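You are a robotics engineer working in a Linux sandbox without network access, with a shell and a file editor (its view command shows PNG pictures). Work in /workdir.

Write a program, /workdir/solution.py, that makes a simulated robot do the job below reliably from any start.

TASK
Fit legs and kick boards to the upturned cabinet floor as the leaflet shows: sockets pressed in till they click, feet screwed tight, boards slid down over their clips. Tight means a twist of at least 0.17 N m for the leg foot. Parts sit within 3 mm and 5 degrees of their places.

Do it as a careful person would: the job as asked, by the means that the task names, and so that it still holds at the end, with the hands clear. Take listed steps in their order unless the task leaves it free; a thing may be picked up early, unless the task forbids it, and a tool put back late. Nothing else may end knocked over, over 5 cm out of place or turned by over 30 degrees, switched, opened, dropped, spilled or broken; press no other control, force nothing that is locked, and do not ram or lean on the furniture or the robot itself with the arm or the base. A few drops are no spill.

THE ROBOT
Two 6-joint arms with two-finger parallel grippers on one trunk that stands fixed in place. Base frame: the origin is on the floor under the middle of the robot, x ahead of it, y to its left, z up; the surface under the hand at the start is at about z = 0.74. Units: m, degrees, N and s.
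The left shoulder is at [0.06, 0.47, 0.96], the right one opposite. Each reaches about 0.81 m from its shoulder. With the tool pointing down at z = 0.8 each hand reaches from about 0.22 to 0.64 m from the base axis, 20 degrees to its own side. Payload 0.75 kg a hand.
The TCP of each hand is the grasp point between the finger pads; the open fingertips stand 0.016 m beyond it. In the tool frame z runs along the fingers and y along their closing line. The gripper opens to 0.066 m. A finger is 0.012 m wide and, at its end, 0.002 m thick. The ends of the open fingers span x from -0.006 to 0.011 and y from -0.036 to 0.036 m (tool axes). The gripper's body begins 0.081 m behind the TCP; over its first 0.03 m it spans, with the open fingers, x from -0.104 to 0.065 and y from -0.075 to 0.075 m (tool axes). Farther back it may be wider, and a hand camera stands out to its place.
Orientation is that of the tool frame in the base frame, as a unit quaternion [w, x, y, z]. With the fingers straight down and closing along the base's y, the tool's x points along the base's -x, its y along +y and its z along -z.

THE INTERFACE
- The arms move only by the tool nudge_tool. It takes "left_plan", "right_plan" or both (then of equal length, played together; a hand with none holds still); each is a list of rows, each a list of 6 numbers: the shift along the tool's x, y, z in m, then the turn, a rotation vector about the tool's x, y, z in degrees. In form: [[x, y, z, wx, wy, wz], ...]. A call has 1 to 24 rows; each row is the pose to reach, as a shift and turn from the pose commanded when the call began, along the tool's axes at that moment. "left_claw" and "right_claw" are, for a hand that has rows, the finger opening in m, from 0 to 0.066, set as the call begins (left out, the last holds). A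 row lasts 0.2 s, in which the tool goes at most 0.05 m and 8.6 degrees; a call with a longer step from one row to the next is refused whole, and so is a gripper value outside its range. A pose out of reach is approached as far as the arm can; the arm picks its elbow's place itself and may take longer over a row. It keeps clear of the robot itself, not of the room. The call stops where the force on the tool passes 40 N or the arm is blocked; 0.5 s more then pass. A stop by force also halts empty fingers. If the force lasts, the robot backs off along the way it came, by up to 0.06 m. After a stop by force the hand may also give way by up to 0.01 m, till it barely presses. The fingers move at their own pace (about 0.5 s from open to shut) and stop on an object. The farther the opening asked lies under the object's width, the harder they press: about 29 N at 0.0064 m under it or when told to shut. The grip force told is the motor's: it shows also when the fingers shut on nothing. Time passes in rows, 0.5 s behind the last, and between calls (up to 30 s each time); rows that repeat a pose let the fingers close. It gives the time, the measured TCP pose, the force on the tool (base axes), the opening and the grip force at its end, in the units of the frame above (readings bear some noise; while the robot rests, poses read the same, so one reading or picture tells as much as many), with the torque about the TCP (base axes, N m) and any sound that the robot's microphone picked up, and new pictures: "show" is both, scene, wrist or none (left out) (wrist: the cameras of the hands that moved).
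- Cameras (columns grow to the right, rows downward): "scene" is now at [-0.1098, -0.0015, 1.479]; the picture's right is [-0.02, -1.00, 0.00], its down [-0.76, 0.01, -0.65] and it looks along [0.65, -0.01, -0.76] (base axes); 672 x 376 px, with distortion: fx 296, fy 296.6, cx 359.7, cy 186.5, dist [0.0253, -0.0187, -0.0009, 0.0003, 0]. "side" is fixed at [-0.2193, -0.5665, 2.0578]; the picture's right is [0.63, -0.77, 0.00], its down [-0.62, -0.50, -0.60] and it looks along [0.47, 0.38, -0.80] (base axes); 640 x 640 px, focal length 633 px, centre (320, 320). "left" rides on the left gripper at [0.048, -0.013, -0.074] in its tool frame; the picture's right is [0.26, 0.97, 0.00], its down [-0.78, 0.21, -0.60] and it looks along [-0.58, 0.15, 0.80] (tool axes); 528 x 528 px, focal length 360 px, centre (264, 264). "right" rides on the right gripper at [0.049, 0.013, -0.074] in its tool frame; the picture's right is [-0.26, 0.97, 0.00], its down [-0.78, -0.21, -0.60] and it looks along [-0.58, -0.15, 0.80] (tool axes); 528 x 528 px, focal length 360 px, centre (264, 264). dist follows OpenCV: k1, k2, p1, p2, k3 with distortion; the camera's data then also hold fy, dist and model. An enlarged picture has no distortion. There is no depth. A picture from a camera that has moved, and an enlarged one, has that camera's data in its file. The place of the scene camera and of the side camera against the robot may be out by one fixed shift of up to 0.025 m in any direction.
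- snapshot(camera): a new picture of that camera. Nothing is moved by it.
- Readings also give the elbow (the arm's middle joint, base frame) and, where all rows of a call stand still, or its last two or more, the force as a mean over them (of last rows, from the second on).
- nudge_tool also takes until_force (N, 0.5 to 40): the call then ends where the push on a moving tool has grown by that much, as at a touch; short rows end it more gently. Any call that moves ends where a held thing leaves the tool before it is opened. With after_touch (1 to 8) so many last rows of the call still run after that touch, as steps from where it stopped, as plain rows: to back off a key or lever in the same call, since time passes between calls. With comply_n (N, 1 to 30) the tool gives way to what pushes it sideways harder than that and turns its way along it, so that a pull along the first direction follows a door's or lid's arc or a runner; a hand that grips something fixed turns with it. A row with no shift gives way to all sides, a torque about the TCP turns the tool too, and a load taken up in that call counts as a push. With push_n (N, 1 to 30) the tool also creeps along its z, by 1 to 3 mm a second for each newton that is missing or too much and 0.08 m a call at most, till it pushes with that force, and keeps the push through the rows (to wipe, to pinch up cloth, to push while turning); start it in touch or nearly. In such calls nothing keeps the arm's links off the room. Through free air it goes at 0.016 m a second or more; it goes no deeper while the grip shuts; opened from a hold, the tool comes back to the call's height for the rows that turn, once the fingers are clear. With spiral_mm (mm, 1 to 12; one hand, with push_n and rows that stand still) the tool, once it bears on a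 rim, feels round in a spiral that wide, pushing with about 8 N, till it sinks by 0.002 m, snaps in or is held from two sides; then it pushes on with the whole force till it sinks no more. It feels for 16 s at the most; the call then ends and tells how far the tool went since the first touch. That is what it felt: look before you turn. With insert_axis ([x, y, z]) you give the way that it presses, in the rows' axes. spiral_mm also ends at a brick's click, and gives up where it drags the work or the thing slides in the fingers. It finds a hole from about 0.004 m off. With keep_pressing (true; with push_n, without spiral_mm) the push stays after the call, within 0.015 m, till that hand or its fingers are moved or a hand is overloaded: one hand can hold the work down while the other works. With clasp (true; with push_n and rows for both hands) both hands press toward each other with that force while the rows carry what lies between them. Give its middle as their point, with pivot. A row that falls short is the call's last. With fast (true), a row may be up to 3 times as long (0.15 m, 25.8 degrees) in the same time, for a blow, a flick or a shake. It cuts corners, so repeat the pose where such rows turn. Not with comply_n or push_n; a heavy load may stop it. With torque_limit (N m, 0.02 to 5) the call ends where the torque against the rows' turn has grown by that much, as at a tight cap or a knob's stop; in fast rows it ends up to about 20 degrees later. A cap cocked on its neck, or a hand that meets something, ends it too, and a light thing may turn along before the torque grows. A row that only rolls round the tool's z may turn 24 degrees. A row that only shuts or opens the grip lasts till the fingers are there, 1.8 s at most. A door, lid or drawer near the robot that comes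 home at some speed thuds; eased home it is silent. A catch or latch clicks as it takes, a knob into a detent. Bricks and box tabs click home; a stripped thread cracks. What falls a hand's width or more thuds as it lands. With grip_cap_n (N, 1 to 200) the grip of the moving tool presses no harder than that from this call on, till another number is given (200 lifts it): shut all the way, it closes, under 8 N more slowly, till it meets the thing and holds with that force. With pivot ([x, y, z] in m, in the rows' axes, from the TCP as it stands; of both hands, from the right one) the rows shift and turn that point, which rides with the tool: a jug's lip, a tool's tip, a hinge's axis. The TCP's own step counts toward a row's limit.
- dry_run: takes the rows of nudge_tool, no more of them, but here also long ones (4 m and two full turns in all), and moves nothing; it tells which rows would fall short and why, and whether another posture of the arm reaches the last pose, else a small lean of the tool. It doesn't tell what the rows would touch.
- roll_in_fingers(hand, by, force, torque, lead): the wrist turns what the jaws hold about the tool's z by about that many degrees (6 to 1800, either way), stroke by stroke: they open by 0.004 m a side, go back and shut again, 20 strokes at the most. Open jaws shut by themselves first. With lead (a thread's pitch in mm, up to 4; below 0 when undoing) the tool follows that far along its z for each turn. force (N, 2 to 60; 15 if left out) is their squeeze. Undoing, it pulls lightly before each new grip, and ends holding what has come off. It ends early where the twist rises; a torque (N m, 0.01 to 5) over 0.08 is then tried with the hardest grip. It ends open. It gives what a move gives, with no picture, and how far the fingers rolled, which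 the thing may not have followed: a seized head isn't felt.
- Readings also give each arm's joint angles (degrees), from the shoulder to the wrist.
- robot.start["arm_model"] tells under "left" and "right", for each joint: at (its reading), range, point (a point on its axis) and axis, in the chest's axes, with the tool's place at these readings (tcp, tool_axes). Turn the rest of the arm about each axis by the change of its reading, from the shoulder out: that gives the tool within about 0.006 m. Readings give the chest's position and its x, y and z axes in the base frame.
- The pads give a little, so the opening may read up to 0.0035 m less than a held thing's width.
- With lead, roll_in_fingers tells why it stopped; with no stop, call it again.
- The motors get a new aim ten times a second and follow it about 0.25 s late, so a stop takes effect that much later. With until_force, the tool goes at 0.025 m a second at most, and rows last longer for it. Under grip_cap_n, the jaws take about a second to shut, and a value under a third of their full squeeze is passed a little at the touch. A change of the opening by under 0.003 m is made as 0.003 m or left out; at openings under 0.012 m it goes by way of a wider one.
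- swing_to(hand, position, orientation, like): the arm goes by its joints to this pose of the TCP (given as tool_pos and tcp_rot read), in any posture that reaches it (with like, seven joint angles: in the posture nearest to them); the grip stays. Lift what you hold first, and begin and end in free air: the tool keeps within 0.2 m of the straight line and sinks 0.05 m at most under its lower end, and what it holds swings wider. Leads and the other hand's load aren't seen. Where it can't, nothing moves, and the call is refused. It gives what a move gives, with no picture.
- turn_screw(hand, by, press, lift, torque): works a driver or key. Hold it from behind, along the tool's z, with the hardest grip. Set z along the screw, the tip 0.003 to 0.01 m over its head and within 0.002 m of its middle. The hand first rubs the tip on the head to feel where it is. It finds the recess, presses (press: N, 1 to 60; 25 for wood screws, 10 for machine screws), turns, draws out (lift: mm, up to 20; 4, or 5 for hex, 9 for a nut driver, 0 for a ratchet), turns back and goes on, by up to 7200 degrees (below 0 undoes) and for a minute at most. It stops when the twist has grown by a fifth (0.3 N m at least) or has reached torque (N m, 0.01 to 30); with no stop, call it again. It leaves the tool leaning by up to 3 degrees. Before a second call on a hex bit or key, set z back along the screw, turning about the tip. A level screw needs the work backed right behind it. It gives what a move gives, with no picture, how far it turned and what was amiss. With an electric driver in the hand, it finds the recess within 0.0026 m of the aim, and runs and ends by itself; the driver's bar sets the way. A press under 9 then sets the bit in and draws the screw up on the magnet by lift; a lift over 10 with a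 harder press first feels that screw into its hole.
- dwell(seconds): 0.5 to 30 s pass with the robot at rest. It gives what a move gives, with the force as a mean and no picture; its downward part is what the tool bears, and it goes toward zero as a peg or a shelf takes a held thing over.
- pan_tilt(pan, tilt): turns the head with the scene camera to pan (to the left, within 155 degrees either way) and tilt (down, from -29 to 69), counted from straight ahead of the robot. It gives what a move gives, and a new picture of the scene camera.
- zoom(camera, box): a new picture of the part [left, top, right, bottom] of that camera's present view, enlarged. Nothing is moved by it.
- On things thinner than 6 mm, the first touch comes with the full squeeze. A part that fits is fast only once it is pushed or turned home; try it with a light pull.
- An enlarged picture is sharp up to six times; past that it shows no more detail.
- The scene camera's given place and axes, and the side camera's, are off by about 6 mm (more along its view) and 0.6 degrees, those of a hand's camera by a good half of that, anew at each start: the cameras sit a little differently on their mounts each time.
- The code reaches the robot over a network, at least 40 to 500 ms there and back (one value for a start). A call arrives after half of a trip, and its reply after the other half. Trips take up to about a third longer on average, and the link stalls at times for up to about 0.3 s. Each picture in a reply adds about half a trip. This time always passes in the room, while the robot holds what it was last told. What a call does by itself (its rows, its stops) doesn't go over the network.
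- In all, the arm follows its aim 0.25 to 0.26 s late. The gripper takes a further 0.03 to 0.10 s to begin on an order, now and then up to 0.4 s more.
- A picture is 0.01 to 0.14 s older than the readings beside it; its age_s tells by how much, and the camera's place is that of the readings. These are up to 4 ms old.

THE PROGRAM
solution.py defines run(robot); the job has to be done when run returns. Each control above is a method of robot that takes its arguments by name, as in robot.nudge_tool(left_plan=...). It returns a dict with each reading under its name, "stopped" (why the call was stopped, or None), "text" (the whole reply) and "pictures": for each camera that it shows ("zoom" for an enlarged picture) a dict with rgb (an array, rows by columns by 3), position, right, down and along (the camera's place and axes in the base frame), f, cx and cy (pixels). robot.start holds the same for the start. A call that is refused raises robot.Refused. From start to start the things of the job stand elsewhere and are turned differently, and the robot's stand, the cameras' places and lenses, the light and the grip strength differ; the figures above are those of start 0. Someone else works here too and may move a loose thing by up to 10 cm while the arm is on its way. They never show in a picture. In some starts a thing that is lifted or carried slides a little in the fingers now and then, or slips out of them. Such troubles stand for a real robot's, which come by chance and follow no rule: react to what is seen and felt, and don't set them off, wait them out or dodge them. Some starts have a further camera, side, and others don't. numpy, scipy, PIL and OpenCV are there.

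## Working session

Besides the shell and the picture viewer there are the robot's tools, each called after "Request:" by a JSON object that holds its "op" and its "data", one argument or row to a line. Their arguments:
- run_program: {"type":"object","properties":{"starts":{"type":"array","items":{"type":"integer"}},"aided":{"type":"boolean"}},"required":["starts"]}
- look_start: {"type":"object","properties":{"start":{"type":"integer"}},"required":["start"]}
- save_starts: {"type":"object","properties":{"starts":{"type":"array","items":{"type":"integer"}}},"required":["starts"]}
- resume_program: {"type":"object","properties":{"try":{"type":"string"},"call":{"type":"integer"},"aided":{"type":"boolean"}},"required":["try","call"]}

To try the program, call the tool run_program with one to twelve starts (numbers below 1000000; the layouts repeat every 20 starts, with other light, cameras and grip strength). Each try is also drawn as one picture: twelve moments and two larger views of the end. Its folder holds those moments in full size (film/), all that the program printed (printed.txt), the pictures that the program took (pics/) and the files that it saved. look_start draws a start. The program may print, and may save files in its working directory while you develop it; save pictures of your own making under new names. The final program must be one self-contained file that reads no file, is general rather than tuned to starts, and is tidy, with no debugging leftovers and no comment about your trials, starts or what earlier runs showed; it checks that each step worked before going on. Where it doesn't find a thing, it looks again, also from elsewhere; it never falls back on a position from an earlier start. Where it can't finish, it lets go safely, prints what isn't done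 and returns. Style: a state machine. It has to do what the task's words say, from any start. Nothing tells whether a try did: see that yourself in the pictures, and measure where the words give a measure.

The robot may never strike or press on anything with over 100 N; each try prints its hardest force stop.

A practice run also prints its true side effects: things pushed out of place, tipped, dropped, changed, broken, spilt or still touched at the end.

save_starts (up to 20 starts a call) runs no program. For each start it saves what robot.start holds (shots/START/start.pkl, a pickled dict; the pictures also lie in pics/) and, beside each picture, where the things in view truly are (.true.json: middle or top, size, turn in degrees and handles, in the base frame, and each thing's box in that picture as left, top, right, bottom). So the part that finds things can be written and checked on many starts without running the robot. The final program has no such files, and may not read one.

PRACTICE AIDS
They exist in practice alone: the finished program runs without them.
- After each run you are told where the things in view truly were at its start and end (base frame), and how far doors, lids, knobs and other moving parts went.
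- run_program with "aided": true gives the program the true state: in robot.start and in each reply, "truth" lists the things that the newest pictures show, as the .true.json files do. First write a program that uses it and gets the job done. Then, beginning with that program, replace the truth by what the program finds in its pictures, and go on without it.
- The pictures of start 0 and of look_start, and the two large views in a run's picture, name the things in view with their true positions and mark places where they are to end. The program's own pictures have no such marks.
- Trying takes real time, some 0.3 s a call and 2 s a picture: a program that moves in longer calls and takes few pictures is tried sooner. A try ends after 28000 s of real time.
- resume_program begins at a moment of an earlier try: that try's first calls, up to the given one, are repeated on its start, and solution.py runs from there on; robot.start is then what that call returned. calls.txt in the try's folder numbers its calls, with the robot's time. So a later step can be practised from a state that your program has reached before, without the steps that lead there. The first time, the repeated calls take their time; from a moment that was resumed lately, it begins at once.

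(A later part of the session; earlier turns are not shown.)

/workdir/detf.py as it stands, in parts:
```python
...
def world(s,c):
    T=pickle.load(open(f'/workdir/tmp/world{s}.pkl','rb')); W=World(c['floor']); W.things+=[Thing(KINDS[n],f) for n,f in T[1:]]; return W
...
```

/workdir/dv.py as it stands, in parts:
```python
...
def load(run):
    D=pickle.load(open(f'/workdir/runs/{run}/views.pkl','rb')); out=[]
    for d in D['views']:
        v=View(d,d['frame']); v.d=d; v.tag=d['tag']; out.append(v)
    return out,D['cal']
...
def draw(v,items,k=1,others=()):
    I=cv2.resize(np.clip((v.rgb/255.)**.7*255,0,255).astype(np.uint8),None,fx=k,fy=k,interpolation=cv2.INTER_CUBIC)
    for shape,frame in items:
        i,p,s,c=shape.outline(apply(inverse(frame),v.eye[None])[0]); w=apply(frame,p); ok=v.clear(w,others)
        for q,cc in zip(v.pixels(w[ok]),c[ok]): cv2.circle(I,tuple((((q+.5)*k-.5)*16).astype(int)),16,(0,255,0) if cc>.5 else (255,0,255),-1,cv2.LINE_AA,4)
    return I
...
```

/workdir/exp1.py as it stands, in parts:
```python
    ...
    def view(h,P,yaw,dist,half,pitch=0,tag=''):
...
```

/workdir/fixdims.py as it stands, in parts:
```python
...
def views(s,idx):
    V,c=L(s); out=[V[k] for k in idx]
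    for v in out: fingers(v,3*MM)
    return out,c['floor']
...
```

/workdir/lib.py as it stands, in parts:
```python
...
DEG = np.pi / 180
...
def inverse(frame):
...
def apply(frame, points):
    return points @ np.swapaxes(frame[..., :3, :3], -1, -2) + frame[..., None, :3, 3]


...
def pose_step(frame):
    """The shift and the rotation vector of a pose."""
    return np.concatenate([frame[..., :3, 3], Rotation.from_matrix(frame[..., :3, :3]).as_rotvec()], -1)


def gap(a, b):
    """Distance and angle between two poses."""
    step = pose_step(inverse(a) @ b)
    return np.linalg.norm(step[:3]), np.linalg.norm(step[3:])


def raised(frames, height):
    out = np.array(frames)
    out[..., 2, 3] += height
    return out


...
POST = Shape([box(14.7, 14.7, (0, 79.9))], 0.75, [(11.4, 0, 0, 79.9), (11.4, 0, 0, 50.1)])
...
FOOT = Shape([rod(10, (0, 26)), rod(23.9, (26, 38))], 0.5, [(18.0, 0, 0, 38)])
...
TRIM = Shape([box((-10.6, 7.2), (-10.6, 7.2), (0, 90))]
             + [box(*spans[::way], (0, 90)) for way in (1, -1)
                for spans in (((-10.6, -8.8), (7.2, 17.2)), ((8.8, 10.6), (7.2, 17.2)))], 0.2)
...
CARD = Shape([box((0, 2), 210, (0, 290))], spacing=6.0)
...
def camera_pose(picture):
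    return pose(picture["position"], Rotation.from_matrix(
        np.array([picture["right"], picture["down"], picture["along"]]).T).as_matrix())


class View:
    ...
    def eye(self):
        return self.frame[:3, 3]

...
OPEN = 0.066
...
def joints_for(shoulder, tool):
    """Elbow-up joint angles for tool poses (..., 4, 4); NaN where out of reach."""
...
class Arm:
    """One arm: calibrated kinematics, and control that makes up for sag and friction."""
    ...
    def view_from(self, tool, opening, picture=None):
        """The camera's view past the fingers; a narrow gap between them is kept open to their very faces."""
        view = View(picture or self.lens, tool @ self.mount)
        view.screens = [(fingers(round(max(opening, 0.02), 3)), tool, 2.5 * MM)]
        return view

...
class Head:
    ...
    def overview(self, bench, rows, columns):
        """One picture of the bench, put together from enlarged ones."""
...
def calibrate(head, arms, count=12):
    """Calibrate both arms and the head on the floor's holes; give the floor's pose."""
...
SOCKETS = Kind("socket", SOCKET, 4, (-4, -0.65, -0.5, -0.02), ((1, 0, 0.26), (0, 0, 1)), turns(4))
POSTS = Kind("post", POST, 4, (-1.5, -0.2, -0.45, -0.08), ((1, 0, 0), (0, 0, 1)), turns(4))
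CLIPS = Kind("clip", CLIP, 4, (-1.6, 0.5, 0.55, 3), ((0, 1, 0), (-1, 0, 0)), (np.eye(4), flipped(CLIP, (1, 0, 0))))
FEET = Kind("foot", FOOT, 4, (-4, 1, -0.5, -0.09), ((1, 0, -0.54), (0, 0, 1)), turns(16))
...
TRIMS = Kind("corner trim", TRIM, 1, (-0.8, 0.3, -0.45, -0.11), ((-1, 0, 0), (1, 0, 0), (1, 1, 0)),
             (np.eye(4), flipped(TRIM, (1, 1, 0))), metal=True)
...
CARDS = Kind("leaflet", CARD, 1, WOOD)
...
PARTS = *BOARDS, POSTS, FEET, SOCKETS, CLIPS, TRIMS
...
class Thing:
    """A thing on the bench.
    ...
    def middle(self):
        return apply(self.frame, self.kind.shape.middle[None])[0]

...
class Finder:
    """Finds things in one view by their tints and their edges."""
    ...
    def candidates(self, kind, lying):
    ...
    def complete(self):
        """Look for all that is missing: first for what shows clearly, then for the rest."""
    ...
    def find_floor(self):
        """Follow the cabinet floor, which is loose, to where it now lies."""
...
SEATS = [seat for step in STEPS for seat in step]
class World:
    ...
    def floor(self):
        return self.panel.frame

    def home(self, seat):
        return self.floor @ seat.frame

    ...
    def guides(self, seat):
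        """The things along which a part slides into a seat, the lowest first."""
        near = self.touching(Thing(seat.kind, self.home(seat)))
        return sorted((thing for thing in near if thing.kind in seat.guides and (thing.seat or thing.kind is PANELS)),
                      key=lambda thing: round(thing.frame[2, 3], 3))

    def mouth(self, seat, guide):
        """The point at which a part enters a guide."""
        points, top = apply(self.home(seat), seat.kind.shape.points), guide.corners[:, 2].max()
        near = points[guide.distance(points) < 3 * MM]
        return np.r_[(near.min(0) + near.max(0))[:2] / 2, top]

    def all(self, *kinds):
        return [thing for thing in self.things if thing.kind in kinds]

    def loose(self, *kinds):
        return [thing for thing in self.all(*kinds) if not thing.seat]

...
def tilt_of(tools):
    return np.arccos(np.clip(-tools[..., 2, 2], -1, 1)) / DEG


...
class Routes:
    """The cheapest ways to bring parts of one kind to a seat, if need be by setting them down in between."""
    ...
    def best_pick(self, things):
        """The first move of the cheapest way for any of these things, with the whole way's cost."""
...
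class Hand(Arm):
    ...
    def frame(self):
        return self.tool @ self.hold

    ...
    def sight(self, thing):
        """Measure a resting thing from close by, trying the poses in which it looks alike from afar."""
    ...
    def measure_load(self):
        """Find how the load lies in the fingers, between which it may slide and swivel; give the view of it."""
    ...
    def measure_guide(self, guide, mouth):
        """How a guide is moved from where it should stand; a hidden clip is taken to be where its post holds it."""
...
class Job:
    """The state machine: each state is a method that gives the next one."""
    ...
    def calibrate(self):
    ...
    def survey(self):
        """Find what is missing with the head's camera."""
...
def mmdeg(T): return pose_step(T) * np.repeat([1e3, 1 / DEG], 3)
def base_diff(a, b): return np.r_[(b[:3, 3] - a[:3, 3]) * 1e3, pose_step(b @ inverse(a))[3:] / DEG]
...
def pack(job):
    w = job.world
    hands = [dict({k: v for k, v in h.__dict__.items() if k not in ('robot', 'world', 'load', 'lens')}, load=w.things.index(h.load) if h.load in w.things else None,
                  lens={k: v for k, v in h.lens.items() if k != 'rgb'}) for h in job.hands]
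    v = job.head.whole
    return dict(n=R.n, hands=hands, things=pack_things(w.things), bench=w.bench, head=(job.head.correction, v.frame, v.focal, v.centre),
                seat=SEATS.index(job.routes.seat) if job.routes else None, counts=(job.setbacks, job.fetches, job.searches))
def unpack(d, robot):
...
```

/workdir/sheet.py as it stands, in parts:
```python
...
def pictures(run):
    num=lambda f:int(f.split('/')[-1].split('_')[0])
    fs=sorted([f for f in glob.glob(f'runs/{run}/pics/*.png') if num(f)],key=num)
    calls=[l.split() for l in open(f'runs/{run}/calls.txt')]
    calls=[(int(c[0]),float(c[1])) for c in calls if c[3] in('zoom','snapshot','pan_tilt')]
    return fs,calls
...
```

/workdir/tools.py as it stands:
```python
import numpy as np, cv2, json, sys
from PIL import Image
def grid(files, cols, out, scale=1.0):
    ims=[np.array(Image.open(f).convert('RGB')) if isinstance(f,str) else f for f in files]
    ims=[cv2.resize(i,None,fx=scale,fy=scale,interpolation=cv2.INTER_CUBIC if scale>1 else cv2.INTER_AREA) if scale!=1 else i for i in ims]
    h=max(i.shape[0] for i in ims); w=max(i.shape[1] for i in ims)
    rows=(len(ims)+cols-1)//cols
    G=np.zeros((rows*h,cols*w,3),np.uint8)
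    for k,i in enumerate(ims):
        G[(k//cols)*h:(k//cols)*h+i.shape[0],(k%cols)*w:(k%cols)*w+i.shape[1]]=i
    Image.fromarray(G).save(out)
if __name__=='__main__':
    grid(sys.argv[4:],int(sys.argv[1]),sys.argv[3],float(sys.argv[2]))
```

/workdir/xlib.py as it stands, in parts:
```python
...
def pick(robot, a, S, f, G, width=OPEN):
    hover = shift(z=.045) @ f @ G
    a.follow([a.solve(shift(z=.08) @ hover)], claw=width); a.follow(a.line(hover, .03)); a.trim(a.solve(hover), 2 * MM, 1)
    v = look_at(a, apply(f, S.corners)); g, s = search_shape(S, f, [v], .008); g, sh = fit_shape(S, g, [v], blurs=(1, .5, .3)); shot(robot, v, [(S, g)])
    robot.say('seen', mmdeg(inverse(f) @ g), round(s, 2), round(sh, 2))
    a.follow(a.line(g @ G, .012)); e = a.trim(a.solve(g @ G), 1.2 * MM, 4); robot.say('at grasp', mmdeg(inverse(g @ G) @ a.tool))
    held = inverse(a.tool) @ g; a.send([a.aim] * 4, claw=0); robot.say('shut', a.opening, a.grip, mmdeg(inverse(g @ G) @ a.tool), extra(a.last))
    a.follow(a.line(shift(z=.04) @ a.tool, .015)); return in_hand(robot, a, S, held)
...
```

View /workdir/tmp/s1.jpg

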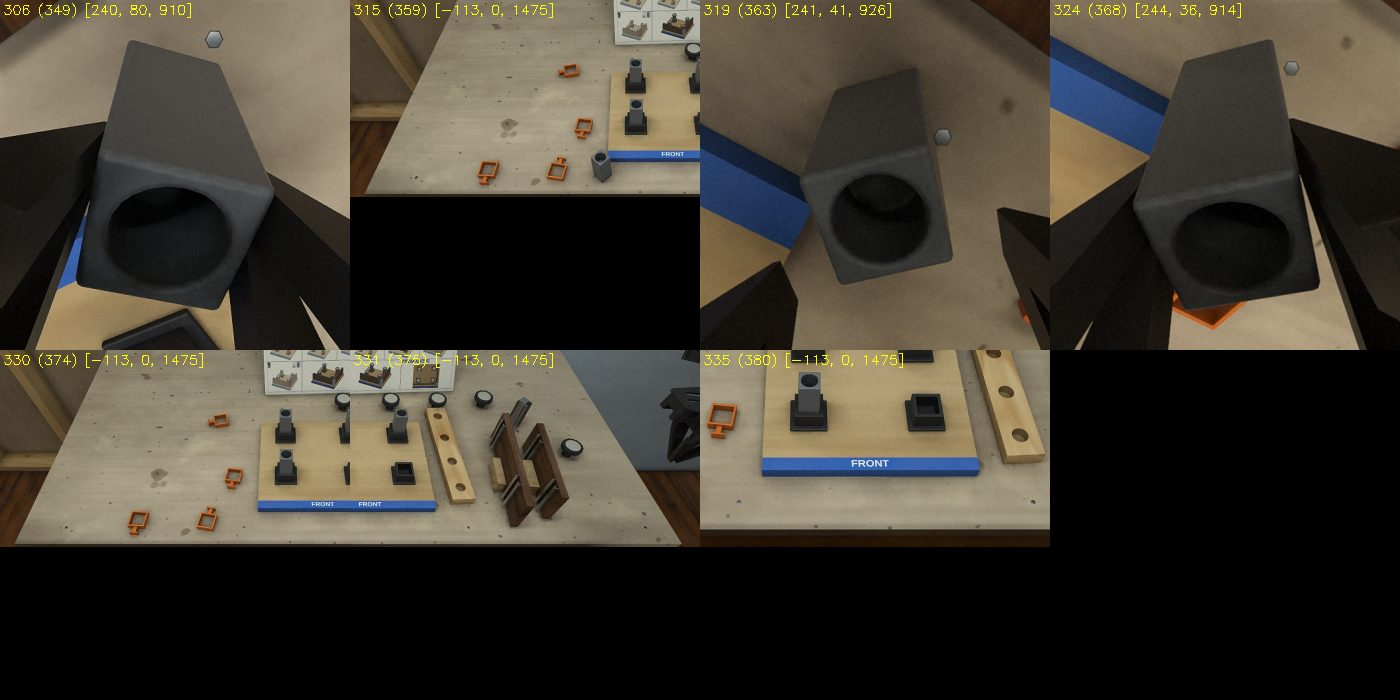

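```bash
cd /workdir && python3 sheet.py 035_start92 1005,1016,1021,1095,1271,1275,1278,1299, 4; cp tmp/s.jpg tmp/s1.jpg; cat src/p5_calib.py; sed -n 60,255p src/p3_vision.py; sed -n 304,324p src/p8_skills.py
```

```text
396 396
# ---------------------------------------------------------------- calibration

class Head:
    """The scene camera, set to look over the bench."""

    def __init__(self, robot):
        self.robot = robot
        picture = robot.pan_tilt(pan=0, tilt=52)["pictures"]["scene"]
        self.correction = np.eye(4)
        self.whole = View(picture, camera_pose(picture))

    def look(self, points, margin=0.0):
        """An enlarged picture that takes in these points."""
        picture = self.robot.zoom(camera="scene", box=self.whole.box(points, margin))["pictures"]["zoom"]
        return View(picture, self.correction @ camera_pose(picture))

    def overview(self, bench, rows, columns):
        """One picture of the bench, put together from enlarged ones."""
        (near, right), (far, left) = bench
        pixels = self.whole.pixels(np.array([[x, y, z] for x in (near, far - 0.06) for y in (right + 0.04, left - 0.04)
                                             for z in (BENCH_Z, BENCH_Z + 0.06)]))
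        low, high = np.maximum(pixels.min(0), 0), np.minimum(pixels.max(0), self.whole.size)
        tile = (high - low) / [columns, rows]
        scale = min(1 / ((tile + 6) / self.whole.size).max(), 3.4)
        centre = (self.whole.centre - low) * scale
        whole = View({"rgb": np.zeros((*((high - low) * scale).astype(int)[::-1], 3), np.uint8),
                      "f": self.whole.focal * scale, "cx": centre[0], "cy": centre[1]}, self.whole.frame)
        for column, row in itertools.product(range(columns), range(rows)):
            corners = low + tile * [[column, row], [column + 1, row + 1]] + [[-3], [3]]
            view = self.look(self.whole.on_level(corners, BENCH_Z))
            cv2.warpPerspective(view.rgb, whole.matrix @ np.linalg.inv(view.matrix), whole.size.tolist(), whole.rgb,
                                cv2.INTER_LINEAR, cv2.BORDER_TRANSPARENT)
        return whole

    def settle(self, given, true):
        self.correction = true @ inverse(given) @ self.correction
        self.whole.frame = true @ inverse(given) @ self.whole.frame


def level_pose(x, y, z, angle):
    return pose((x, y, z), axis_turn(2, angle))


def sight_floor(head):
    """The head camera's pose as given, and its pose in the floor's frame."""
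    for x, y in itertools.product((0.48, 0.58, 0.40), (-0.05, -0.2, 0.1)):
        view = head.look([x, y, FLOOR_Z] + CORNERS * [0.2, 0.3, 0])
        camera = find_holes(view, least=9)
        if camera is not None:
            closer = head.look(apply(view.frame @ inverse(camera), HOLES * 1.35))
            better = find_holes(closer, least=9)
            return view.frame, camera if better is None else better
    raise Trouble("the cabinet floor was not found")


def lookouts(arm, floor, count):
    """Well spread postures in which the hand's camera sees a floor's holes from on high."""
    random = np.random.default_rng(0)
    draws = random.uniform((-150, -60, -25, 0.22, -0.1, -0.15), (50, 28, 25, 0.42, 0.45, 0.15), (6000, 6))
    tools = np.tile(np.eye(4), (len(draws), 1, 1))
    tools[:, :3, :3] = Rotation.from_euler("ZYX", draws[:, :3] * [arm.sign, 1, 1], degrees=True).as_matrix()
    tools = tools @ TOOL_DOWN
    sight = arm.mount[:3, 3] + draws[:, 3:4] * unit(np.c_[draws[:, 5], -draws[:, 4], np.ones(len(draws))] @ arm.mount[:3, :3].T)
    tools[:, :3, 3] = floor[:3, 3] - (tools[:, :3, :3] @ sight[..., None])[..., 0]
    joints = arm.solve(tools)
    usable = (joints[:, 2] > 36 * DEG) & (tools[:, 2, 3] > 0.92) & (abs(tools[:, 0, 3] - 0.42) < 0.2)
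    usable &= unit((tools @ arm.mount)[:, :3, 3] - floor[:3, 3])[:, 2] > 0.62
    holes = apply(floor, HOLES * 1.15)
    shown = np.array([arm.view_from(tool, OPEN).clear(holes).sum() for tool in tools[usable]])
    if len(shown) < 3 * count:
        return []
    joints = joints[usable][shown >= min(14, np.sort(shown)[-3 * count])]
    chosen, scale = [joints[0]], joints.std(0)
    while len(chosen) < count:
        spread = np.linalg.norm((joints[:, None] - chosen) / scale, axis=-1).min(1)
        chosen.append(joints[spread.argmax()])
    return sorted(chosen, key=lambda one: one[5])


def fit_calibration(arms, sights, rough):
    """Set each arm's joint offsets, base and camera mount; give the floor's pose."""
    def adopt(values):
        for arm, own in zip(arms, values[3:].reshape(-1, 17)):
            arm.offsets, arm.mount = own[:6], arm.given_mount @ step_pose(own[6:12])
            arm.base = pose(arm.shoulder) @ step_pose(np.r_[own[12:], 0]) @ pose(-arm.shoulder)
        return level_pose(values[0], values[1], FLOOR_Z, values[2])

    def misfits(values):
        floor = adopt(values)
        out = [0.3 * (values[:2] - rough[:2, 3]) / 0.03]
        for arm, own in zip(arms, values[3:].reshape(-1, 17)):
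            out.append(0.3 * own / np.repeat([0.05, 0.003, 0.006, 0.003, 0.0015, 0.003], [6, 3, 3, 2, 1, 2]))
            if sights[arm.side]:
                joints, cameras = map(np.array, zip(*sights[arm.side]))
                steps = pose_step(inverse(floor @ cameras) @ arm.tool_at(joints) @ arm.mount)
                out.append((steps / np.repeat([MM, DEG / 3], 3)).ravel())
        return np.concatenate(out)

    start = np.r_[rough[:2, 3], heading(rough), np.zeros(17 * len(arms))]
    return adopt(least_squares(misfits, start, x_scale=0.01, loss="soft_l1").x)


def calibrate(head, arms, count=12):
    """Calibrate both arms and the head on the floor's holes; give the floor's pose."""
    given, camera = sight_floor(head)
    floor, sights = given @ inverse(camera), {arm.side: [] for arm in arms}
    for arm in arms:
        unread = []
        for joints in lookouts(arm, floor, count):
            arm.follow([joints] * 3, claw=OPEN)
            view = arm.look()
            unread.append((arm.joints, view))
            for joints, view in unread[::-1]:
                view.frame = arm.tool_at(joints) @ arm.mount
                seen = find_holes(view, least=10)
                if seen is not None:
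                    sights[arm.side].append((joints, seen))
                    unread = [one for one in unread if one[1] is not view]
                    floor = fit_calibration(arms, sights, floor)
        arm.follow([arm.rest])
        if len(sights[arm.side]) < 5:
            raise Trouble(f"the {arm.side} hand's camera did not make out the floor's holes")
    if gap(inverse(camera), inverse(sight_floor(head)[1]))[0] > 4 * MM:
        raise Trouble("the cabinet floor was moved while the arms were measured")
    head.settle(given, floor @ camera)
    return floor
        """Takes a ray in the base's axes to its pixel."""
        return np.array([[self.focal, 0, self.centre[0]], [0, self.focal, self.centre[1]], [0, 0, 1]]) @ self.frame[:3, :3].T

    def box(self, points, margin):
        """The part of the picture to enlarge so as to take in these points."""
        pixels = np.clip(self.pixels(points), 0, self.size)
        spans = np.ptp(pixels, axis=0) + 2 * margin * self.focal / np.linalg.norm(np.mean(points, 0) - self.eye)
        half = np.clip((spans / self.size).max(), 1 / 6, 1) * self.size / 2
        middle = np.clip((pixels.min(0) + pixels.max(0)) / 2, half, self.size - half)
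        return np.r_[middle - half, middle + half].round().astype(int).tolist()

    def on_level(self, pixels, height):
        rays = self.rays(pixels)
        return self.eye + rays * (height - self.eye[2]) / rays[..., 2:]


def dark_spots(view):
    """Centres of small dark spots on light wood."""
    grey = cv2.GaussianBlur(view.rgb[..., 0].astype(np.float32), (0, 0), 0.6)
    ground = cv2.morphologyEx(grey, cv2.MORPH_CLOSE, np.ones((25, 25), np.uint8))
    count, labels, stats, _ = cv2.connectedComponentsWithStats((grey < 0.68 * ground).astype(np.uint8))
    spots = []
    for label in range(1, count):
        x, y, w, h, area = stats[label]
        if not (8 <= area <= 500 and area > 0.55 * w * h
                and view.shows(np.array([[x, y], [x + w, y + h]]), 4).all()):
            continue
        window = np.s_[y - 4:y + h + 4, x - 4:x + w + 4]
        spot = (labels[window] == label).astype(np.uint8)
        near = cv2.dilate(spot, np.ones((5, 5), np.uint8)) > 0
        ring = (cv2.dilate(spot, np.ones((9, 9), np.uint8)) > 0) & ~near
        level = np.median(grey[window][ring])
        weights = np.clip((0.95 * level - grey[window]) / (0.45 * level), 0, 1) * near
        if grey[window][ring].min() > 0.85 * level and weights.sum() > 3:
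            spots.append((np.mgrid[window] * weights).sum((1, 2))[::-1] / weights.sum())
    return np.reshape(spots, (-1, 2))


def find_holes(view, least=11):
    """The camera's pose in the floor's frame, from the floor's sixteen holes; else None."""
    spots = dark_spots(view)
    if len(spots) < least:
        return None
    seen = view.on_level(spots, FLOOR_Z)[:, :2]
    pattern = HOLES[:, :2] @ axis_turn(2, np.arange(-21, 22, 3) * DEG)[:, :2, :2]
    guesses = (pattern[:, None] - pattern[:, :, None])[:, :, None] + seen[:, None]
    guesses = guesses.reshape(-1, len(HOLES), 2)
    misses = np.linalg.norm(guesses[:, :, None] - seen, axis=-1).min(2)
    for guess in guesses[np.argsort(np.minimum(misses, 14 * MM).sum(1))[:12]]:
        for limit in (13 * MM, 8 * MM, 5 * MM):
            distances = np.linalg.norm(guess[:, None] - seen, axis=-1)
            nearest, hit = distances.argmin(1), distances.min(1) < limit
            plane = np.c_[HOLES[:, :2], np.ones(len(HOLES))]
            guess = plane @ np.linalg.lstsq(plane[hit], seen[nearest[hit]])[0]
        if len(set(nearest[hit])) < least:
            continue
        flat = (spots[nearest[hit]] - view.centre) / view.focal
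        _, spin, place = cv2.solvePnP(HOLES[hit], flat, np.eye(3), None, flags=cv2.SOLVEPNP_IPPE)
        spin, place = cv2.solvePnPRefineLM(HOLES[hit], flat, np.eye(3), None, spin, place)
        floor = step_pose(np.r_[place.ravel(), spin.ravel()])
        local = apply(floor, HOLES[hit])
        if abs(local[:, :2] / local[:, 2:] - flat).max() * view.focal < 0.6:
            return inverse(floor)
    return None


class Trace:
    """A shape's edges in one view, each with the steps of colour that lie across it."""

    def __init__(self, view, shape, frame, reach, others=()):
        index, points, sideways, trust = shape.outline(apply(inverse(frame), view.eye[None])[0])
        seen = view.clear(apply(frame, points), others)
        self.view, self.index, self.points, self.trust = view, index[seen], points[seen], trust[seen]
        self.sight = seen.sum() / max(1, len(seen))
        if not seen.any():
            return
        world = apply(frame, self.points)
        self.pixels = view.pixels(world)
        ways = unit(view.pixels(world + MM * shape.tangents[self.index] @ frame[:3, :3].T) - self.pixels)
        self.normals = ways[:, ::-1] * [1, -1]
        across = ((view.pixels(world + MM * sideways[seen] @ frame[:3, :3].T) - self.pixels) * self.normals).sum(1)
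        self.normals *= np.where(across < 0, -1, 1)[:, None]
        self.scale = view.focal / np.median((world - view.eye) @ view.frame[:3, 2])
        steps = np.arange(-round(reach * self.scale) - 3, round(reach * self.scale) + 4)
        line = self.pixels[:, None] + steps[:, None] * self.normals[:, None]
        spread = max(1.0, 0.5 * MM * self.scale)
        profile = np.mean([view.sample(view.shades, line + k * spread * ways[:, None]) for k in (-1, 0, 1)], 0)
        slope = np.linalg.norm(profile[:, 2:] - profile[:, :-2], axis=-1) / 2
        before, here, after = slope[:, :-2], slope[:, 1:-1], slope[:, 2:]
        self.places = steps[2:-2] + np.clip((after - before) / np.maximum(4 * here - 2 * (before + after), 1e-6), -1, 1)
        self.strengths = (here > before) * (here >= after) * here ** 2 / (here ** 2 + 0.06 ** 2)

    def misses(self, frame):
        return ((self.view.pixels(apply(frame, self.points)) - self.pixels) * self.normals).sum(1)

    def pull(self, frame, blur):
        """For each edge point, the way in metres to the likeliest step, and its weight."""
        gaps = self.places - self.misses(frame)[:, None]
        likely = self.strengths * np.exp(-0.5 * (gaps / max(blur * self.scale, 0.7)) ** 2)
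        best = np.arange(len(gaps)), likely.argmax(1)
        return gaps[best] / self.scale, likely[best]


def edge_scores(view, shape, frame, shifts, coarse=MM, others=(), most=160):
    """How well the picture's edges suit a shape moved by each of these shifts."""
    index, points, _, trust = shape.outline(apply(inverse(frame), view.eye[None])[0])
    points = apply(frame, points)
    chosen = np.flatnonzero(view.clear(points, others))
    chosen = chosen[::len(chosen) // most + 1]
    if len(chosen) < 10:
        return np.zeros(len(shifts))
    points, trust = points[chosen], trust[chosen]
    ways = unit(view.pixels(points + MM * shape.tangents[index[chosen]] @ frame[:3, :3].T) - view.pixels(points))
    wanted = -np.c_[ways[:, 0] ** 2 - ways[:, 1] ** 2, 2 * ways.prod(1)] * trust[:, None] / trust.sum()
    shrink = max(1, round(coarse * view.focal / np.linalg.norm(points.mean(0) - view.eye)))
    local, moves = ((points - view.eye) @ view.frame[:3, :3]).astype(np.float32), shifts @ view.frame[:3, :3]
    local = local + moves.astype(np.float32)[:, None]
    pixels = local[..., :2] / local[..., 2:] * np.float32(view.focal / shrink) + np.float32((view.centre + 0.5) / shrink - 0.5)
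    return view.sample(view.grain(shrink), pixels).reshape(len(shifts), -1) @ wanted.ravel()


def disc(radius, step):
    """Level shifts on a grid within a radius."""
    ticks = np.arange(-(radius // step), radius // step + 1) * step
    shifts = np.array([[x, y, 0] for x in ticks for y in ticks])
    return shifts[np.linalg.norm(shifts, axis=1) <= radius]


def spun(frame, centre, spin):
    """A pose turned about a point by a turn given in the base's axes."""
    return pose(centre) @ spin @ pose(-centre) @ frame


def likely_poses(shape, view, frames, shifts, others=(), step=1.2 * MM):
    """Distinct poses from among these, each moved by each shift, the best suited and least moved first."""
    scores = np.array([edge_scores(view, shape, frame, shifts, step, others) for frame in frames])
    scores *= 1 - 0.05 * np.linalg.norm(shifts, axis=1) / abs(shifts).max()
    corners = apply(np.array(frames), shape.corners[::1 + len(shape.corners) // 8])
    while scores.max() > -np.inf:
        which, where = np.unravel_index(scores.argmax(), scores.shape)
        yield pose(shifts[where]) @ frames[which]
        moves = (corners - corners[which])[:, None] + (shifts - shifts[where])[:, None]
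        scores[(moves ** 2).sum(-1).max(-1) < (3 * step) ** 2] = -np.inf


def turned(shape, frame, angles, axis=UP):
    """A pose turned about the shape's middle by each of these angles in degrees."""
    centre = apply(frame, shape.middle[None])[0]
    return [spun(frame, centre, step_pose(np.r_[0, 0, 0, axis * angle * DEG])) for angle in angles]


def search_shape(shape, frame, view, radius, angles=(0,), others=(), step=1.2 * MM):
    """The best suited pose among level shifts and turns of a first guess."""
    return next(likely_poses(shape, view, turned(shape, frame, angles), disc(radius, step), others, step))


LEVEL = (0, 1, 5)
UPRIGHT = (0, 1, 2, 5)
FREE = (0, 1, 2, 3, 4, 5)


def fit_shape(shape, frame, view, free=LEVEL, blurs=(1.5, 0.8, 0.5, 0.3), others=(), slack=(5 * MM, 6 * DEG)):
    """Move a shape onto its edges in a view; give its pose and the share of edges found."""
    basis = np.eye(6)[list(free)]
    middle = pose(apply(frame, shape.middle[None])[0])
    stiffness = np.diag((0.3 * MM / (basis @ np.repeat(slack, 3))) ** 2)
    values, start, share = np.zeros(len(basis)), inverse(middle) @ frame, 0.0

    def moved(values):
        return middle @ step_pose(values @ basis) @ start

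    for blur in np.array(blurs) * MM:
        trace = Trace(view, shape, moved(values), 2.5 * blur, others)
        if len(trace.index) < 6:
            return frame, 0.0
        rates = np.array([trace.misses(moved(values + 1e-5 * step)) for step in np.eye(len(basis))]).T / (1e-5 * trace.scale)
        for _ in range(4):
            gaps, weights = trace.pull(moved(values), blur)
            weighted = rates.T * weights * trace.trust
            values = values + np.linalg.solve(weighted @ rates + stiffness, weighted @ gaps - stiffness @ values)
        share = np.average(weights, weights=trace.trust)
    return moved(values), share


def locate(shape, view, frames, shifts, free, others=(), tries=3, **options):
    """Fit a shape from its likeliest poses; give the best pose and its share of edges."""
    guesses = itertools.islice(likely_poses(shape, view, frames, shifts, others), tries)
    return max((fit_shape(shape, guess, view, free, others=others, **options) for guess in guesses), key=lambda fit: fit[1])


def fit_leaning(shape, frame, view, others=()):
    """Fit a shape that may lean, with its lowest corner kept at its height."""
    free = fit_shape(shape, frame, view, FREE, (2, 1.5, 1, 0.5), others)[0]
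    drop = apply(frame, shape.corners)[:, 2].min() - apply(free, shape.corners)[:, 2].min()
    ray = free[:3, 3] - view.eye
    return fit_shape(shape, pose(ray * drop / ray[2]) @ free, view, others=others)
        merits[np.isnan(joints[:, 0])] = -np.inf
        for k in np.flatnonzero(merits > merits.max() - 1):
            view = self.view_from(tools[k], self.opening)
            points = apply(guide.frame, guide.kind.shape.outline(apply(inverse(guide.frame), view.eye[None])[0])[1])
            points = points[np.linalg.norm(points - mouth, axis=1) < (0.025 if guide.kind is CLIPS else 0.045)]
            others = [(self.load.kind.shape, tools[k] @ self.hold, MM)]
            others += screens(self.world.all(FEET, POSTS), guide) * (guide.kind is CLIPS)
            merits[k] += view.clear(points, others).sum() / max(1, len(points))
        return joints[merits.argmax()]

    def measure_guide(self, guide, mouth):
        """How a guide is moved from where it should stand; a hidden clip is taken to be where its post holds it."""
        view = self.look(mouth + CORNERS * 0.035 - 0.01 * UP)
        shape, others = guide.kind.shape, screens(self.world.things, guide)
        frames = turned(shape, guide.frame, (-3, 0, 3) if guide.kind is CLIPS else (0,))
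        frame, share = locate(shape, view, frames, disc(5 * MM, 1.2 * MM), FREE if guide.kind is POSTS else UPRIGHT,
                              others, blurs=FINE_BLURS[1:])
        if share < 0.25 and guide.kind is not CLIPS:
            raise Trouble(f"the {guide.kind.name} was not made out past the {self.load.kind.name}")
        return np.eye(4) if share < 0.25 else frame @ inverse(guide.frame)
```

View /workdir/tmp/s1.jpg

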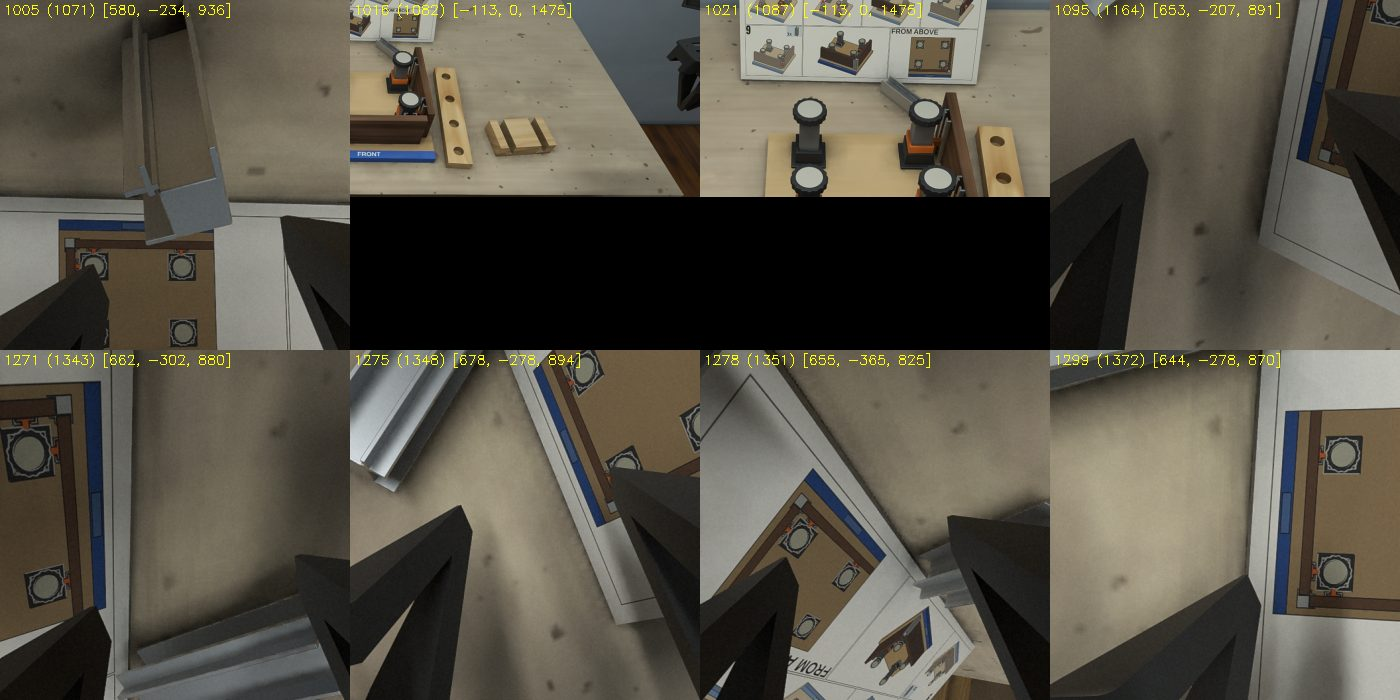

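```bash
cd /workdir && cat dv.py | head -40; cat > replay.py <<'E'
"""replay.py RUN: redo the calibration and survey of a tidy run from its pictures -> runs/RUN/state.pkl ; pic(run,n), view(job,run,n)"""
from dv import *
import json,sys,sheet,os
def load_pic(f):
    j=json.load(open(f[:-3]+'json')); j['rgb']=cv2.imread(f)[...,::-1].copy(); return j
def pics(run):
    fs,calls=sheet.pictures(run); return {n:f for f,(n,t) in zip(fs,calls)}
class Fake:
    Refused=type('Refused',(Exception,),{})
    def __init__(s,run,start):
        s.P=pics(run); s.q=sorted(s.P); s.start=start
    def nxt(s):
        s.n=s.q.pop(0); p=load_pic(s.P[s.n]); return dict(pictures=dict(scene=p,zoom=p,left=p,right=p))
    def pan_tilt(s,**k): return s.nxt()
    zoom=snapshot=pan_tilt
def wrist(job,run,n,gap_=OPEN,side=None):
    p=load_pic(pics(run)[n]); best=None
    for h in job.hands:
        q=joints_for(h.shoulder,camera_pose(p)@inverse(h.given_mount))
        if h.side==side or side is None and h.side=='right': h.joints=q; h.opening=gap_; return h,h.view_from(h.tool,gap_,p)
def feed(job,run,ns):
    r=Fake(run,None); r.q=list(ns); job.head.robot=job.robot=r
    for h in job.hands: h.robot=r
def state(run):
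    d=pickle.load(open(f'runs/{run}/state.pkl','rb')); job=unpack(d,Fake(run,None)); return job
if __name__=='__main__':
    run=sys.argv[1]; n=run.split('start')[1]
    start=pickle.load(open(f'shots/{n}/start.pkl','rb'))
    robot=Fake(run,start); R=type('R',(),dict(n=0))(); import lib; lib.R=R
    Arm.follow=lambda *a,**k:None; Arm.swing=lambda *a,**k:None
    def look(s,points=None,margin=0):
        p=robot.nxt()['pictures']['zoom']; s.joints=joints_for(s.shoulder,camera_pose(p)@inverse(s.given_mount)); return s.view_from(s.tool,s.opening,p)
    Arm.look=look
    job=Job(robot); job.calibrate(); print(robot.n,job.world.floor[:3,3]); job.survey(); print(robot.n,[(t.kind.name,(t.middle*1e3).round()) for t in job.world.things])
    pickle.dump(pack(job),open(f'runs/{run}/state.pkl','wb'))
E
ls shots | tr '\n' ' '
```

```text
from lib import *
import pickle
from tools import grid
np.set_printoptions(precision=2, suppress=True, linewidth=170)
def load(run):
    D=pickle.load(open(f'/workdir/runs/{run}/views.pkl','rb')); out=[]
    for d in D['views']:
        v=View(d,d['frame']); v.d=d; v.tag=d['tag']; out.append(v)
    return out,D['cal']
def fingers(v,m=1.0*MM):
    if 'gap' in v.d and v.tag!='hand': v.screens=[(Hulls(finger(1,v.d['gap'])+finger(-1,v.d['gap'])),v.d['tool'],m)]
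def draw(v,items,k=1,others=()):
    I=cv2.resize(np.clip((v.rgb/255.)**.7*255,0,255).astype(np.uint8),None,fx=k,fy=k,interpolation=cv2.INTER_CUBIC)
    for shape,frame in items:
        i,p,s,c=shape.outline(apply(inverse(frame),v.eye[None])[0]); w=apply(frame,p); ok=v.clear(w,others)
        for q,cc in zip(v.pixels(w[ok]),c[ok]): cv2.circle(I,tuple((((q+.5)*k-.5)*16).astype(int)),16,(0,255,0) if cc>.5 else (255,0,255),-1,cv2.LINE_AA,4)
    return I
KIND={'leg socket':(SOCKET,0),'leg post':(POST,0),'kick board clip':(CLIP,270),'leg foot':(FOOT,0),'corner trim':(TRIM,90),'long kick board':(LONG_BOARD,0),'short kick board':(SHORT_BOARD,0)}
def true_pose(t):
    S,k=KIND[t['name']]; return S,level_pose(*t['centre'],(t['yaw']+k)*DEG)@pose(-S.middle)
import glob, json
def L(s): return load(glob.glob(f'/workdir/runs/01[67]_start{s}')[0].split('/')[-1])
def truth(s):
    th={}
    for f in glob.glob(f'/workdir/shots/{s}/pics/*.true.json'):
        for t in json.load(open(f))['things']: th[(t['name'],tuple(t['centre']))]=t
    return list(th.values())
0 1 10 11 12 13 14 15 16 17 18 19 2 3 4 5 6 7 8 9 
```

Request:
{"op": "save_starts", "data": {
  "starts": [92,93,97,99]
}}

```text
shots/92: start.pkl, pics/000_scene.true.json, pics/000_right.true.json, pics/000_left.true.json, pics/000_side.true.json
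shots/93: start.pkl, pics/000_scene.true.json, pics/000_right.true.json, pics/000_left.true.json, pics/000_side.true.json
shots/97: start.pkl, pics/000_scene.true.json, pics/000_right.true.json, pics/000_left.true.json, pics/000_side.true.json
shots/99: start.pkl, pics/000_scene.true.json, pics/000_right.true.json, pics/000_left.true.json, pics/000_side.true.json
```

```bash
cd /workdir; export OMP_NUM_THREADS=1 OPENBLAS_NUM_THREADS=1; (python3 replay.py 035_start99 2>&1 | tail -3 | cut -c1-900) & (python3 replay.py 035_start92 2>&1 | tail -3| cut -c1-900); wait
```

```text
60 [ 0.48 -0.1   0.76]
66 [('floor', array([ 463., -103.,  749.])), ('leaflet', array([ 798., -210.,  871.])), ('strip', array([ 458., -328.,  751.])), ('long board', array([ 402., -412.,  793.])), ('short board', array([ 401., -488.,  793.])), ('rack', array([ 402., -453.,  758.])), ('socket', array([420., 106., 760.])), ('socket', array([495., 231., 760.])), ('clip', array([338., 416., 747.])), ('socket', array([369., 208., 760.])), ('corner trim', array([ 674., -263.,  785.])), ('socket', array([342.,  94., 760.])), ('clip', array([602., 216., 747.])), ('post', array([454., 332., 780.])), ('clip', array([658., 400., 747.])), ('post', array([721., 209., 780.])), ('post', array([539., 145., 780.])), ('post', array([294., -93., 780.])), ('foot', array([ 673., -534.,  759.])), ('foot', array([ 661., -357.,  759.])), ('clip', array([616., 127., 747.])), ('foot', array([ 280., -334.,  759.])), ('foot', array([ 36
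60 [ 0.48 -0.1   0.76]
66 [('floor', array([ 461., -104.,  749.])), ('leaflet', array([ 806., -114.,  871.])), ('strip', array([ 458., -315.,  751.])), ('long board', array([ 464., -534.,  785.])), ('short board', array([ 530., -614.,  785.])), ('rack', array([ 386., -461.,  758.])), ('socket', array([497., 363., 760.])), ('socket', array([457.,  97., 760.])), ('clip', array([324., 342., 747.])), ('socket', array([302., 220., 760.])), ('clip', array([419., 221., 747.])), ('clip', array([413., 381., 747.])), ('socket', array([313., 113., 760.])), ('clip', array([492., 181., 747.])), ('post', array([592., 358., 780.])), ('post', array([579., 300., 780.])), ('post', array([666., 218., 780.])), ('post', array([582., 151., 780.])), ('foot', array([ 745., -381.,  759.])), ('foot', array([ 419., -312.,  767.])), ('foot', array([ 496., -317.,  767.])), ('foot', array([ 279., -215.,  759.])), ('corner trim', array([ 66
```

```bash
cd /workdir && cat > tmp/r99.py <<'E'
import sys; sys.path.insert(0,'.')
from replay import *
import lib
run='035_start99'; job=state(run); w=job.world
w.things=[t for t in w.things if t.kind not in (SOCKETS,POSTS,CLIPS)]
for s in SEATS[:13]: w.things.append(Thing(s.kind,w.home(s),s,fast=True))
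feed(job,run,[607,608]); Finder(job.head.overview(w.bench,1,2),w).find_floor(); print(w.floor[:3,3])
foot=min(w.loose(FEET),key=lambda t:t.middle[1]+t.middle[0]*2 if t.middle[1]<-.5 else 9); print(foot.middle)
cur=[0,OPEN]; views=[]
def look(s,points=None,margin=0):
    h,v=wrist(job,run,*cur); views.append(v); return v
Arm.look=look
h=job.hands[1]
cur[:]=610,.062; h.sight(foot); print('seen',foot.middle*1e3); ims=[draw(views[-1],[(FOOT,foot.frame)])]
seat=SEATS[13]; r=Routes(w,job.hands,seat); c,pick=r.best_pick([foot]); print(c,pick.arm.side,tilt_of(foot.frame@pick.grip))
wrist(job,run,615); print('tool tilt',tilt_of(h.tool), 'grip by pose', mmdeg(inverse(raised(foot.frame,.04))@h.tool), mmdeg(pick.grip))
h.load,h.width=foot,pick.width; h.hold=inverse(pick.grip)
tw=min(FEET.twins,key=lambda t:gap(raised(foot.frame,.04)@t@pick.grip,h.tool)[1]); 
for n in (615,618,651):
    cur[:]=n,.0475; wrist(job,run,*cur); was=h.hold; h.measure_load(); print(n,'hold change',base_diff(was,h.hold),'frame',h.frame[:3,3]*1e3,'lean',np.arccos(h.frame[2,2])/DEG,'tool tilt',tilt_of(h.tool),(h.joints/DEG).round())
    ims.append(draw(views[-1],[(FOOT,h.frame)]))
    if n==618:
        g=w.guides(seat)[0]; m=w.mouth(seat,g); cur[0]=619; mv=h.measure_guide(g,m); print('guide',(apply(mv,m[None])[0]-m)*1e3,pose_step(mv)[3:]/DEG); ims.append(draw(views[-1],[(POST,mv@g.frame)]))
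grid(ims,3,'tmp/s.jpg',.85)
E
python3 tmp/r99.py
```

```text
[ 0.48 -0.1   0.76]
[ 0.37 -0.58  0.76]
seen [ 369.56 -574.71  759.  ]
0.002943902284595604 right 0.0
tool tilt 0.09472862590914562 grip by pose [  4.22  -3.37  43.34  34.94 176.5   -0.08] [  2.31  -0.96  40.    35.12 176.54  -0.  ]
615 hold change [ 4.37  0.37 -1.17 -0.33  1.82 -5.65] frame [ 367.6 -575.1  784.5] lean 1.7586107061527478 tool tilt 0.09472862590914562 [-20.  13. 123.   3.  44.   7.]
618 hold change [-0.1   0.06  0.09 -0.24 -0.14  3.85] frame [ 544.99 -139.55  860.18] lean 0.4071911373901068 tool tilt 1.3945631369835145 [33. 60. 21.  3. 97. -4.]
guide [-0.15  0.46  0.65] [0.46 0.28 0.81]
651 hold change [ 2.2   0.66  5.63 -0.92  2.54  2.41] frame [ 541.77 -140.34  851.95] lean 2.5812014679870616 tool tilt 1.927528337276837 [33. 57. 27.  4. 94. -7.]
```

View /workdir/tmp/s.jpg

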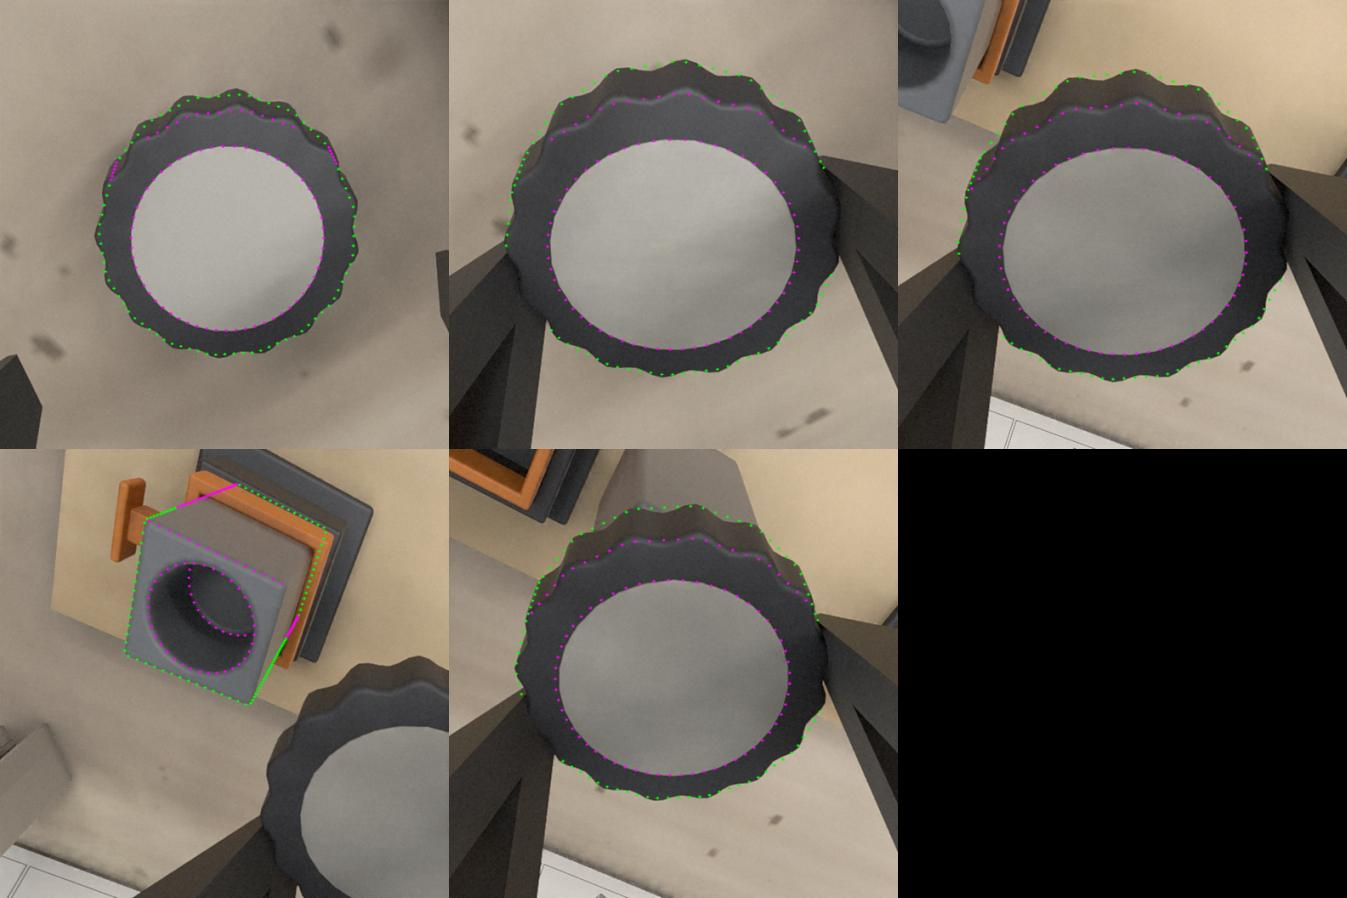

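```bash
cd /workdir && cat > tmp/r92.py <<'E'
import sys; sys.path.insert(0,'.')
from replay import *
import lib,time
run='035_start92'; job=state(run); w=job.world
w.things=[t for t in w.things if t.kind not in PARTS]
for s in SEATS[:-1]: w.things.append(Thing(s.kind,w.home(s),s,fast=True))
feed(job,run,[1015,1016]); Finder(job.head.overview(w.bench,1,2),w).find_floor(); print(w.floor[:3,3]*1e3)
w.failures.append((job.hands[1],np.eye(4)))
feed(job,run,range(1019,1025)); v=job.head.overview(w.bench,2,3); f=Finder(v,w); t0=time.time(); f.complete(); print(time.time()-t0)
for t in w.loose(TRIMS): print('head',t.middle*1e3,t.score,t.frame[:3,2])
print('card',mmdeg(w.all(CARDS)[0].frame))
ims=[draw(v,[(t.kind.shape,t.frame) for t in w.loose(TRIMS,CARDS)],1)[:400,800:1500]]
P=pics(run)
for n in (1027,1032,1037,1042,1047,1052,1068,1072,1077,1082):
    p=load_pic(P[n]); h,v=wrist(job,run,n,side='left' if p['position'][1]>0 else 'right')
    w.things=[t for t in w.things if t.kind is not TRIMS]
    f=Finder(v,w); c=sorted(f.candidates(TRIMS,True),key=lambda c:-c[0])[:2]
    print(n,[(round(a,1),(t.middle*1e3).round(),round(t.score,2),t.frame[:3,2].round(2)) for a,t in c])
    ims.append(draw(v,[(TRIM,t.frame) for a,t in c[:1]]+[(CARD,w.all(CARDS)[0].frame)]))
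ims[0]=cv2.resize(ims[0],(528,302)); ims[0]=np.r_[ims[0],np.zeros((226,528,3),np.uint8)]
grid(ims,4,'tmp/s.jpg',.68)
E
python3 tmp/r92.py
```

```text
[ 481.76 -104.34  758.  ]
14.35318660736084
card [ 743.4  -111.37  740.      0.51   25.     -2.28]
1027 [(np.float64(141.0), array([742., -57., 754.]), np.float64(0.48), array([0.04, 1.  , 0.  ])), (np.float64(129.1), array([ 741., -103.,  754.]), np.float64(0.46), array([0.03, 1.  , 0.  ]))]
1032 [(np.float64(148.4), array([744.,  34., 754.]), np.float64(0.48), array([0.03, 1.  , 0.  ])), (np.float64(136.0), array([741., -90., 754.]), np.float64(0.48), array([0.03, 1.  , 0.  ]))]
1037 [(np.float64(151.0), array([739.,  41., 766.]), np.float64(0.52), array([-0.11, -0.99,  0.08])), (np.float64(95.0), array([746.,  53., 754.]), np.float64(0.42), array([0.03, 1.  , 0.  ]))]
1042 [(np.float64(98.6), array([742., -71., 754.]), np.float64(0.43), array([0.04, 1.  , 0.  ])), (np.float64(87.5), array([743., -55., 754.]), np.float64(0.42), array([0.03, 1.  , 0.  ]))]
1047 [(np.float64(92.4), array([821.,  94., 754.]), np.float64(0.45), array([ 1.  , -0.04,  0.  ])), (np.float64(85.3), array([864.,  93., 754.]), np.float64(0.42), array([ 1.  , -0.04,  0.  ]))]
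1052 [(np.float64(139.4), array([ 689., -191.,  759.]), np.float64(0.48), array([-0.79, -0.61, -0.01])), (np.float64(125.0), array([ 735., -280.,  754.]), np.float64(0.47), array([0.03, 1.  , 0.  ]))]
1068 [(np.float64(125.5), array([750.,  18., 755.]), np.float64(0.66), array([0.03, 1.  , 0.  ])), (np.float64(102.4), array([751.,  41., 755.]), np.float64(0.68), array([0.03, 1.  , 0.  ]))]
1072 [(np.float64(79.3), array([ 735., -105.,  754.]), np.float64(0.43), array([0.04, 1.  , 0.  ])), (np.float64(63.4), array([ 734., -119.,  754.]), np.float64(0.39), array([0.04, 1.  , 0.  ]))]
1077 [(np.float64(75.4), array([751.,  15., 770.]), np.float64(0.44), array([-0.19, -0.92,  0.34])), (np.float64(75.1), array([751.,  15., 769.]), np.float64(0.44), array([-0.19, -0.92,  0.35]))]
1082 [(np.float64(97.2), array([ 740., -275.,  755.]), np.float64(0.59), array([0.04, 1.  , 0.  ])), (np.float64(89.8), array([737., -81., 754.]), np.float64(0.43), array([0.04, 1.  , 0.  ]))]
```

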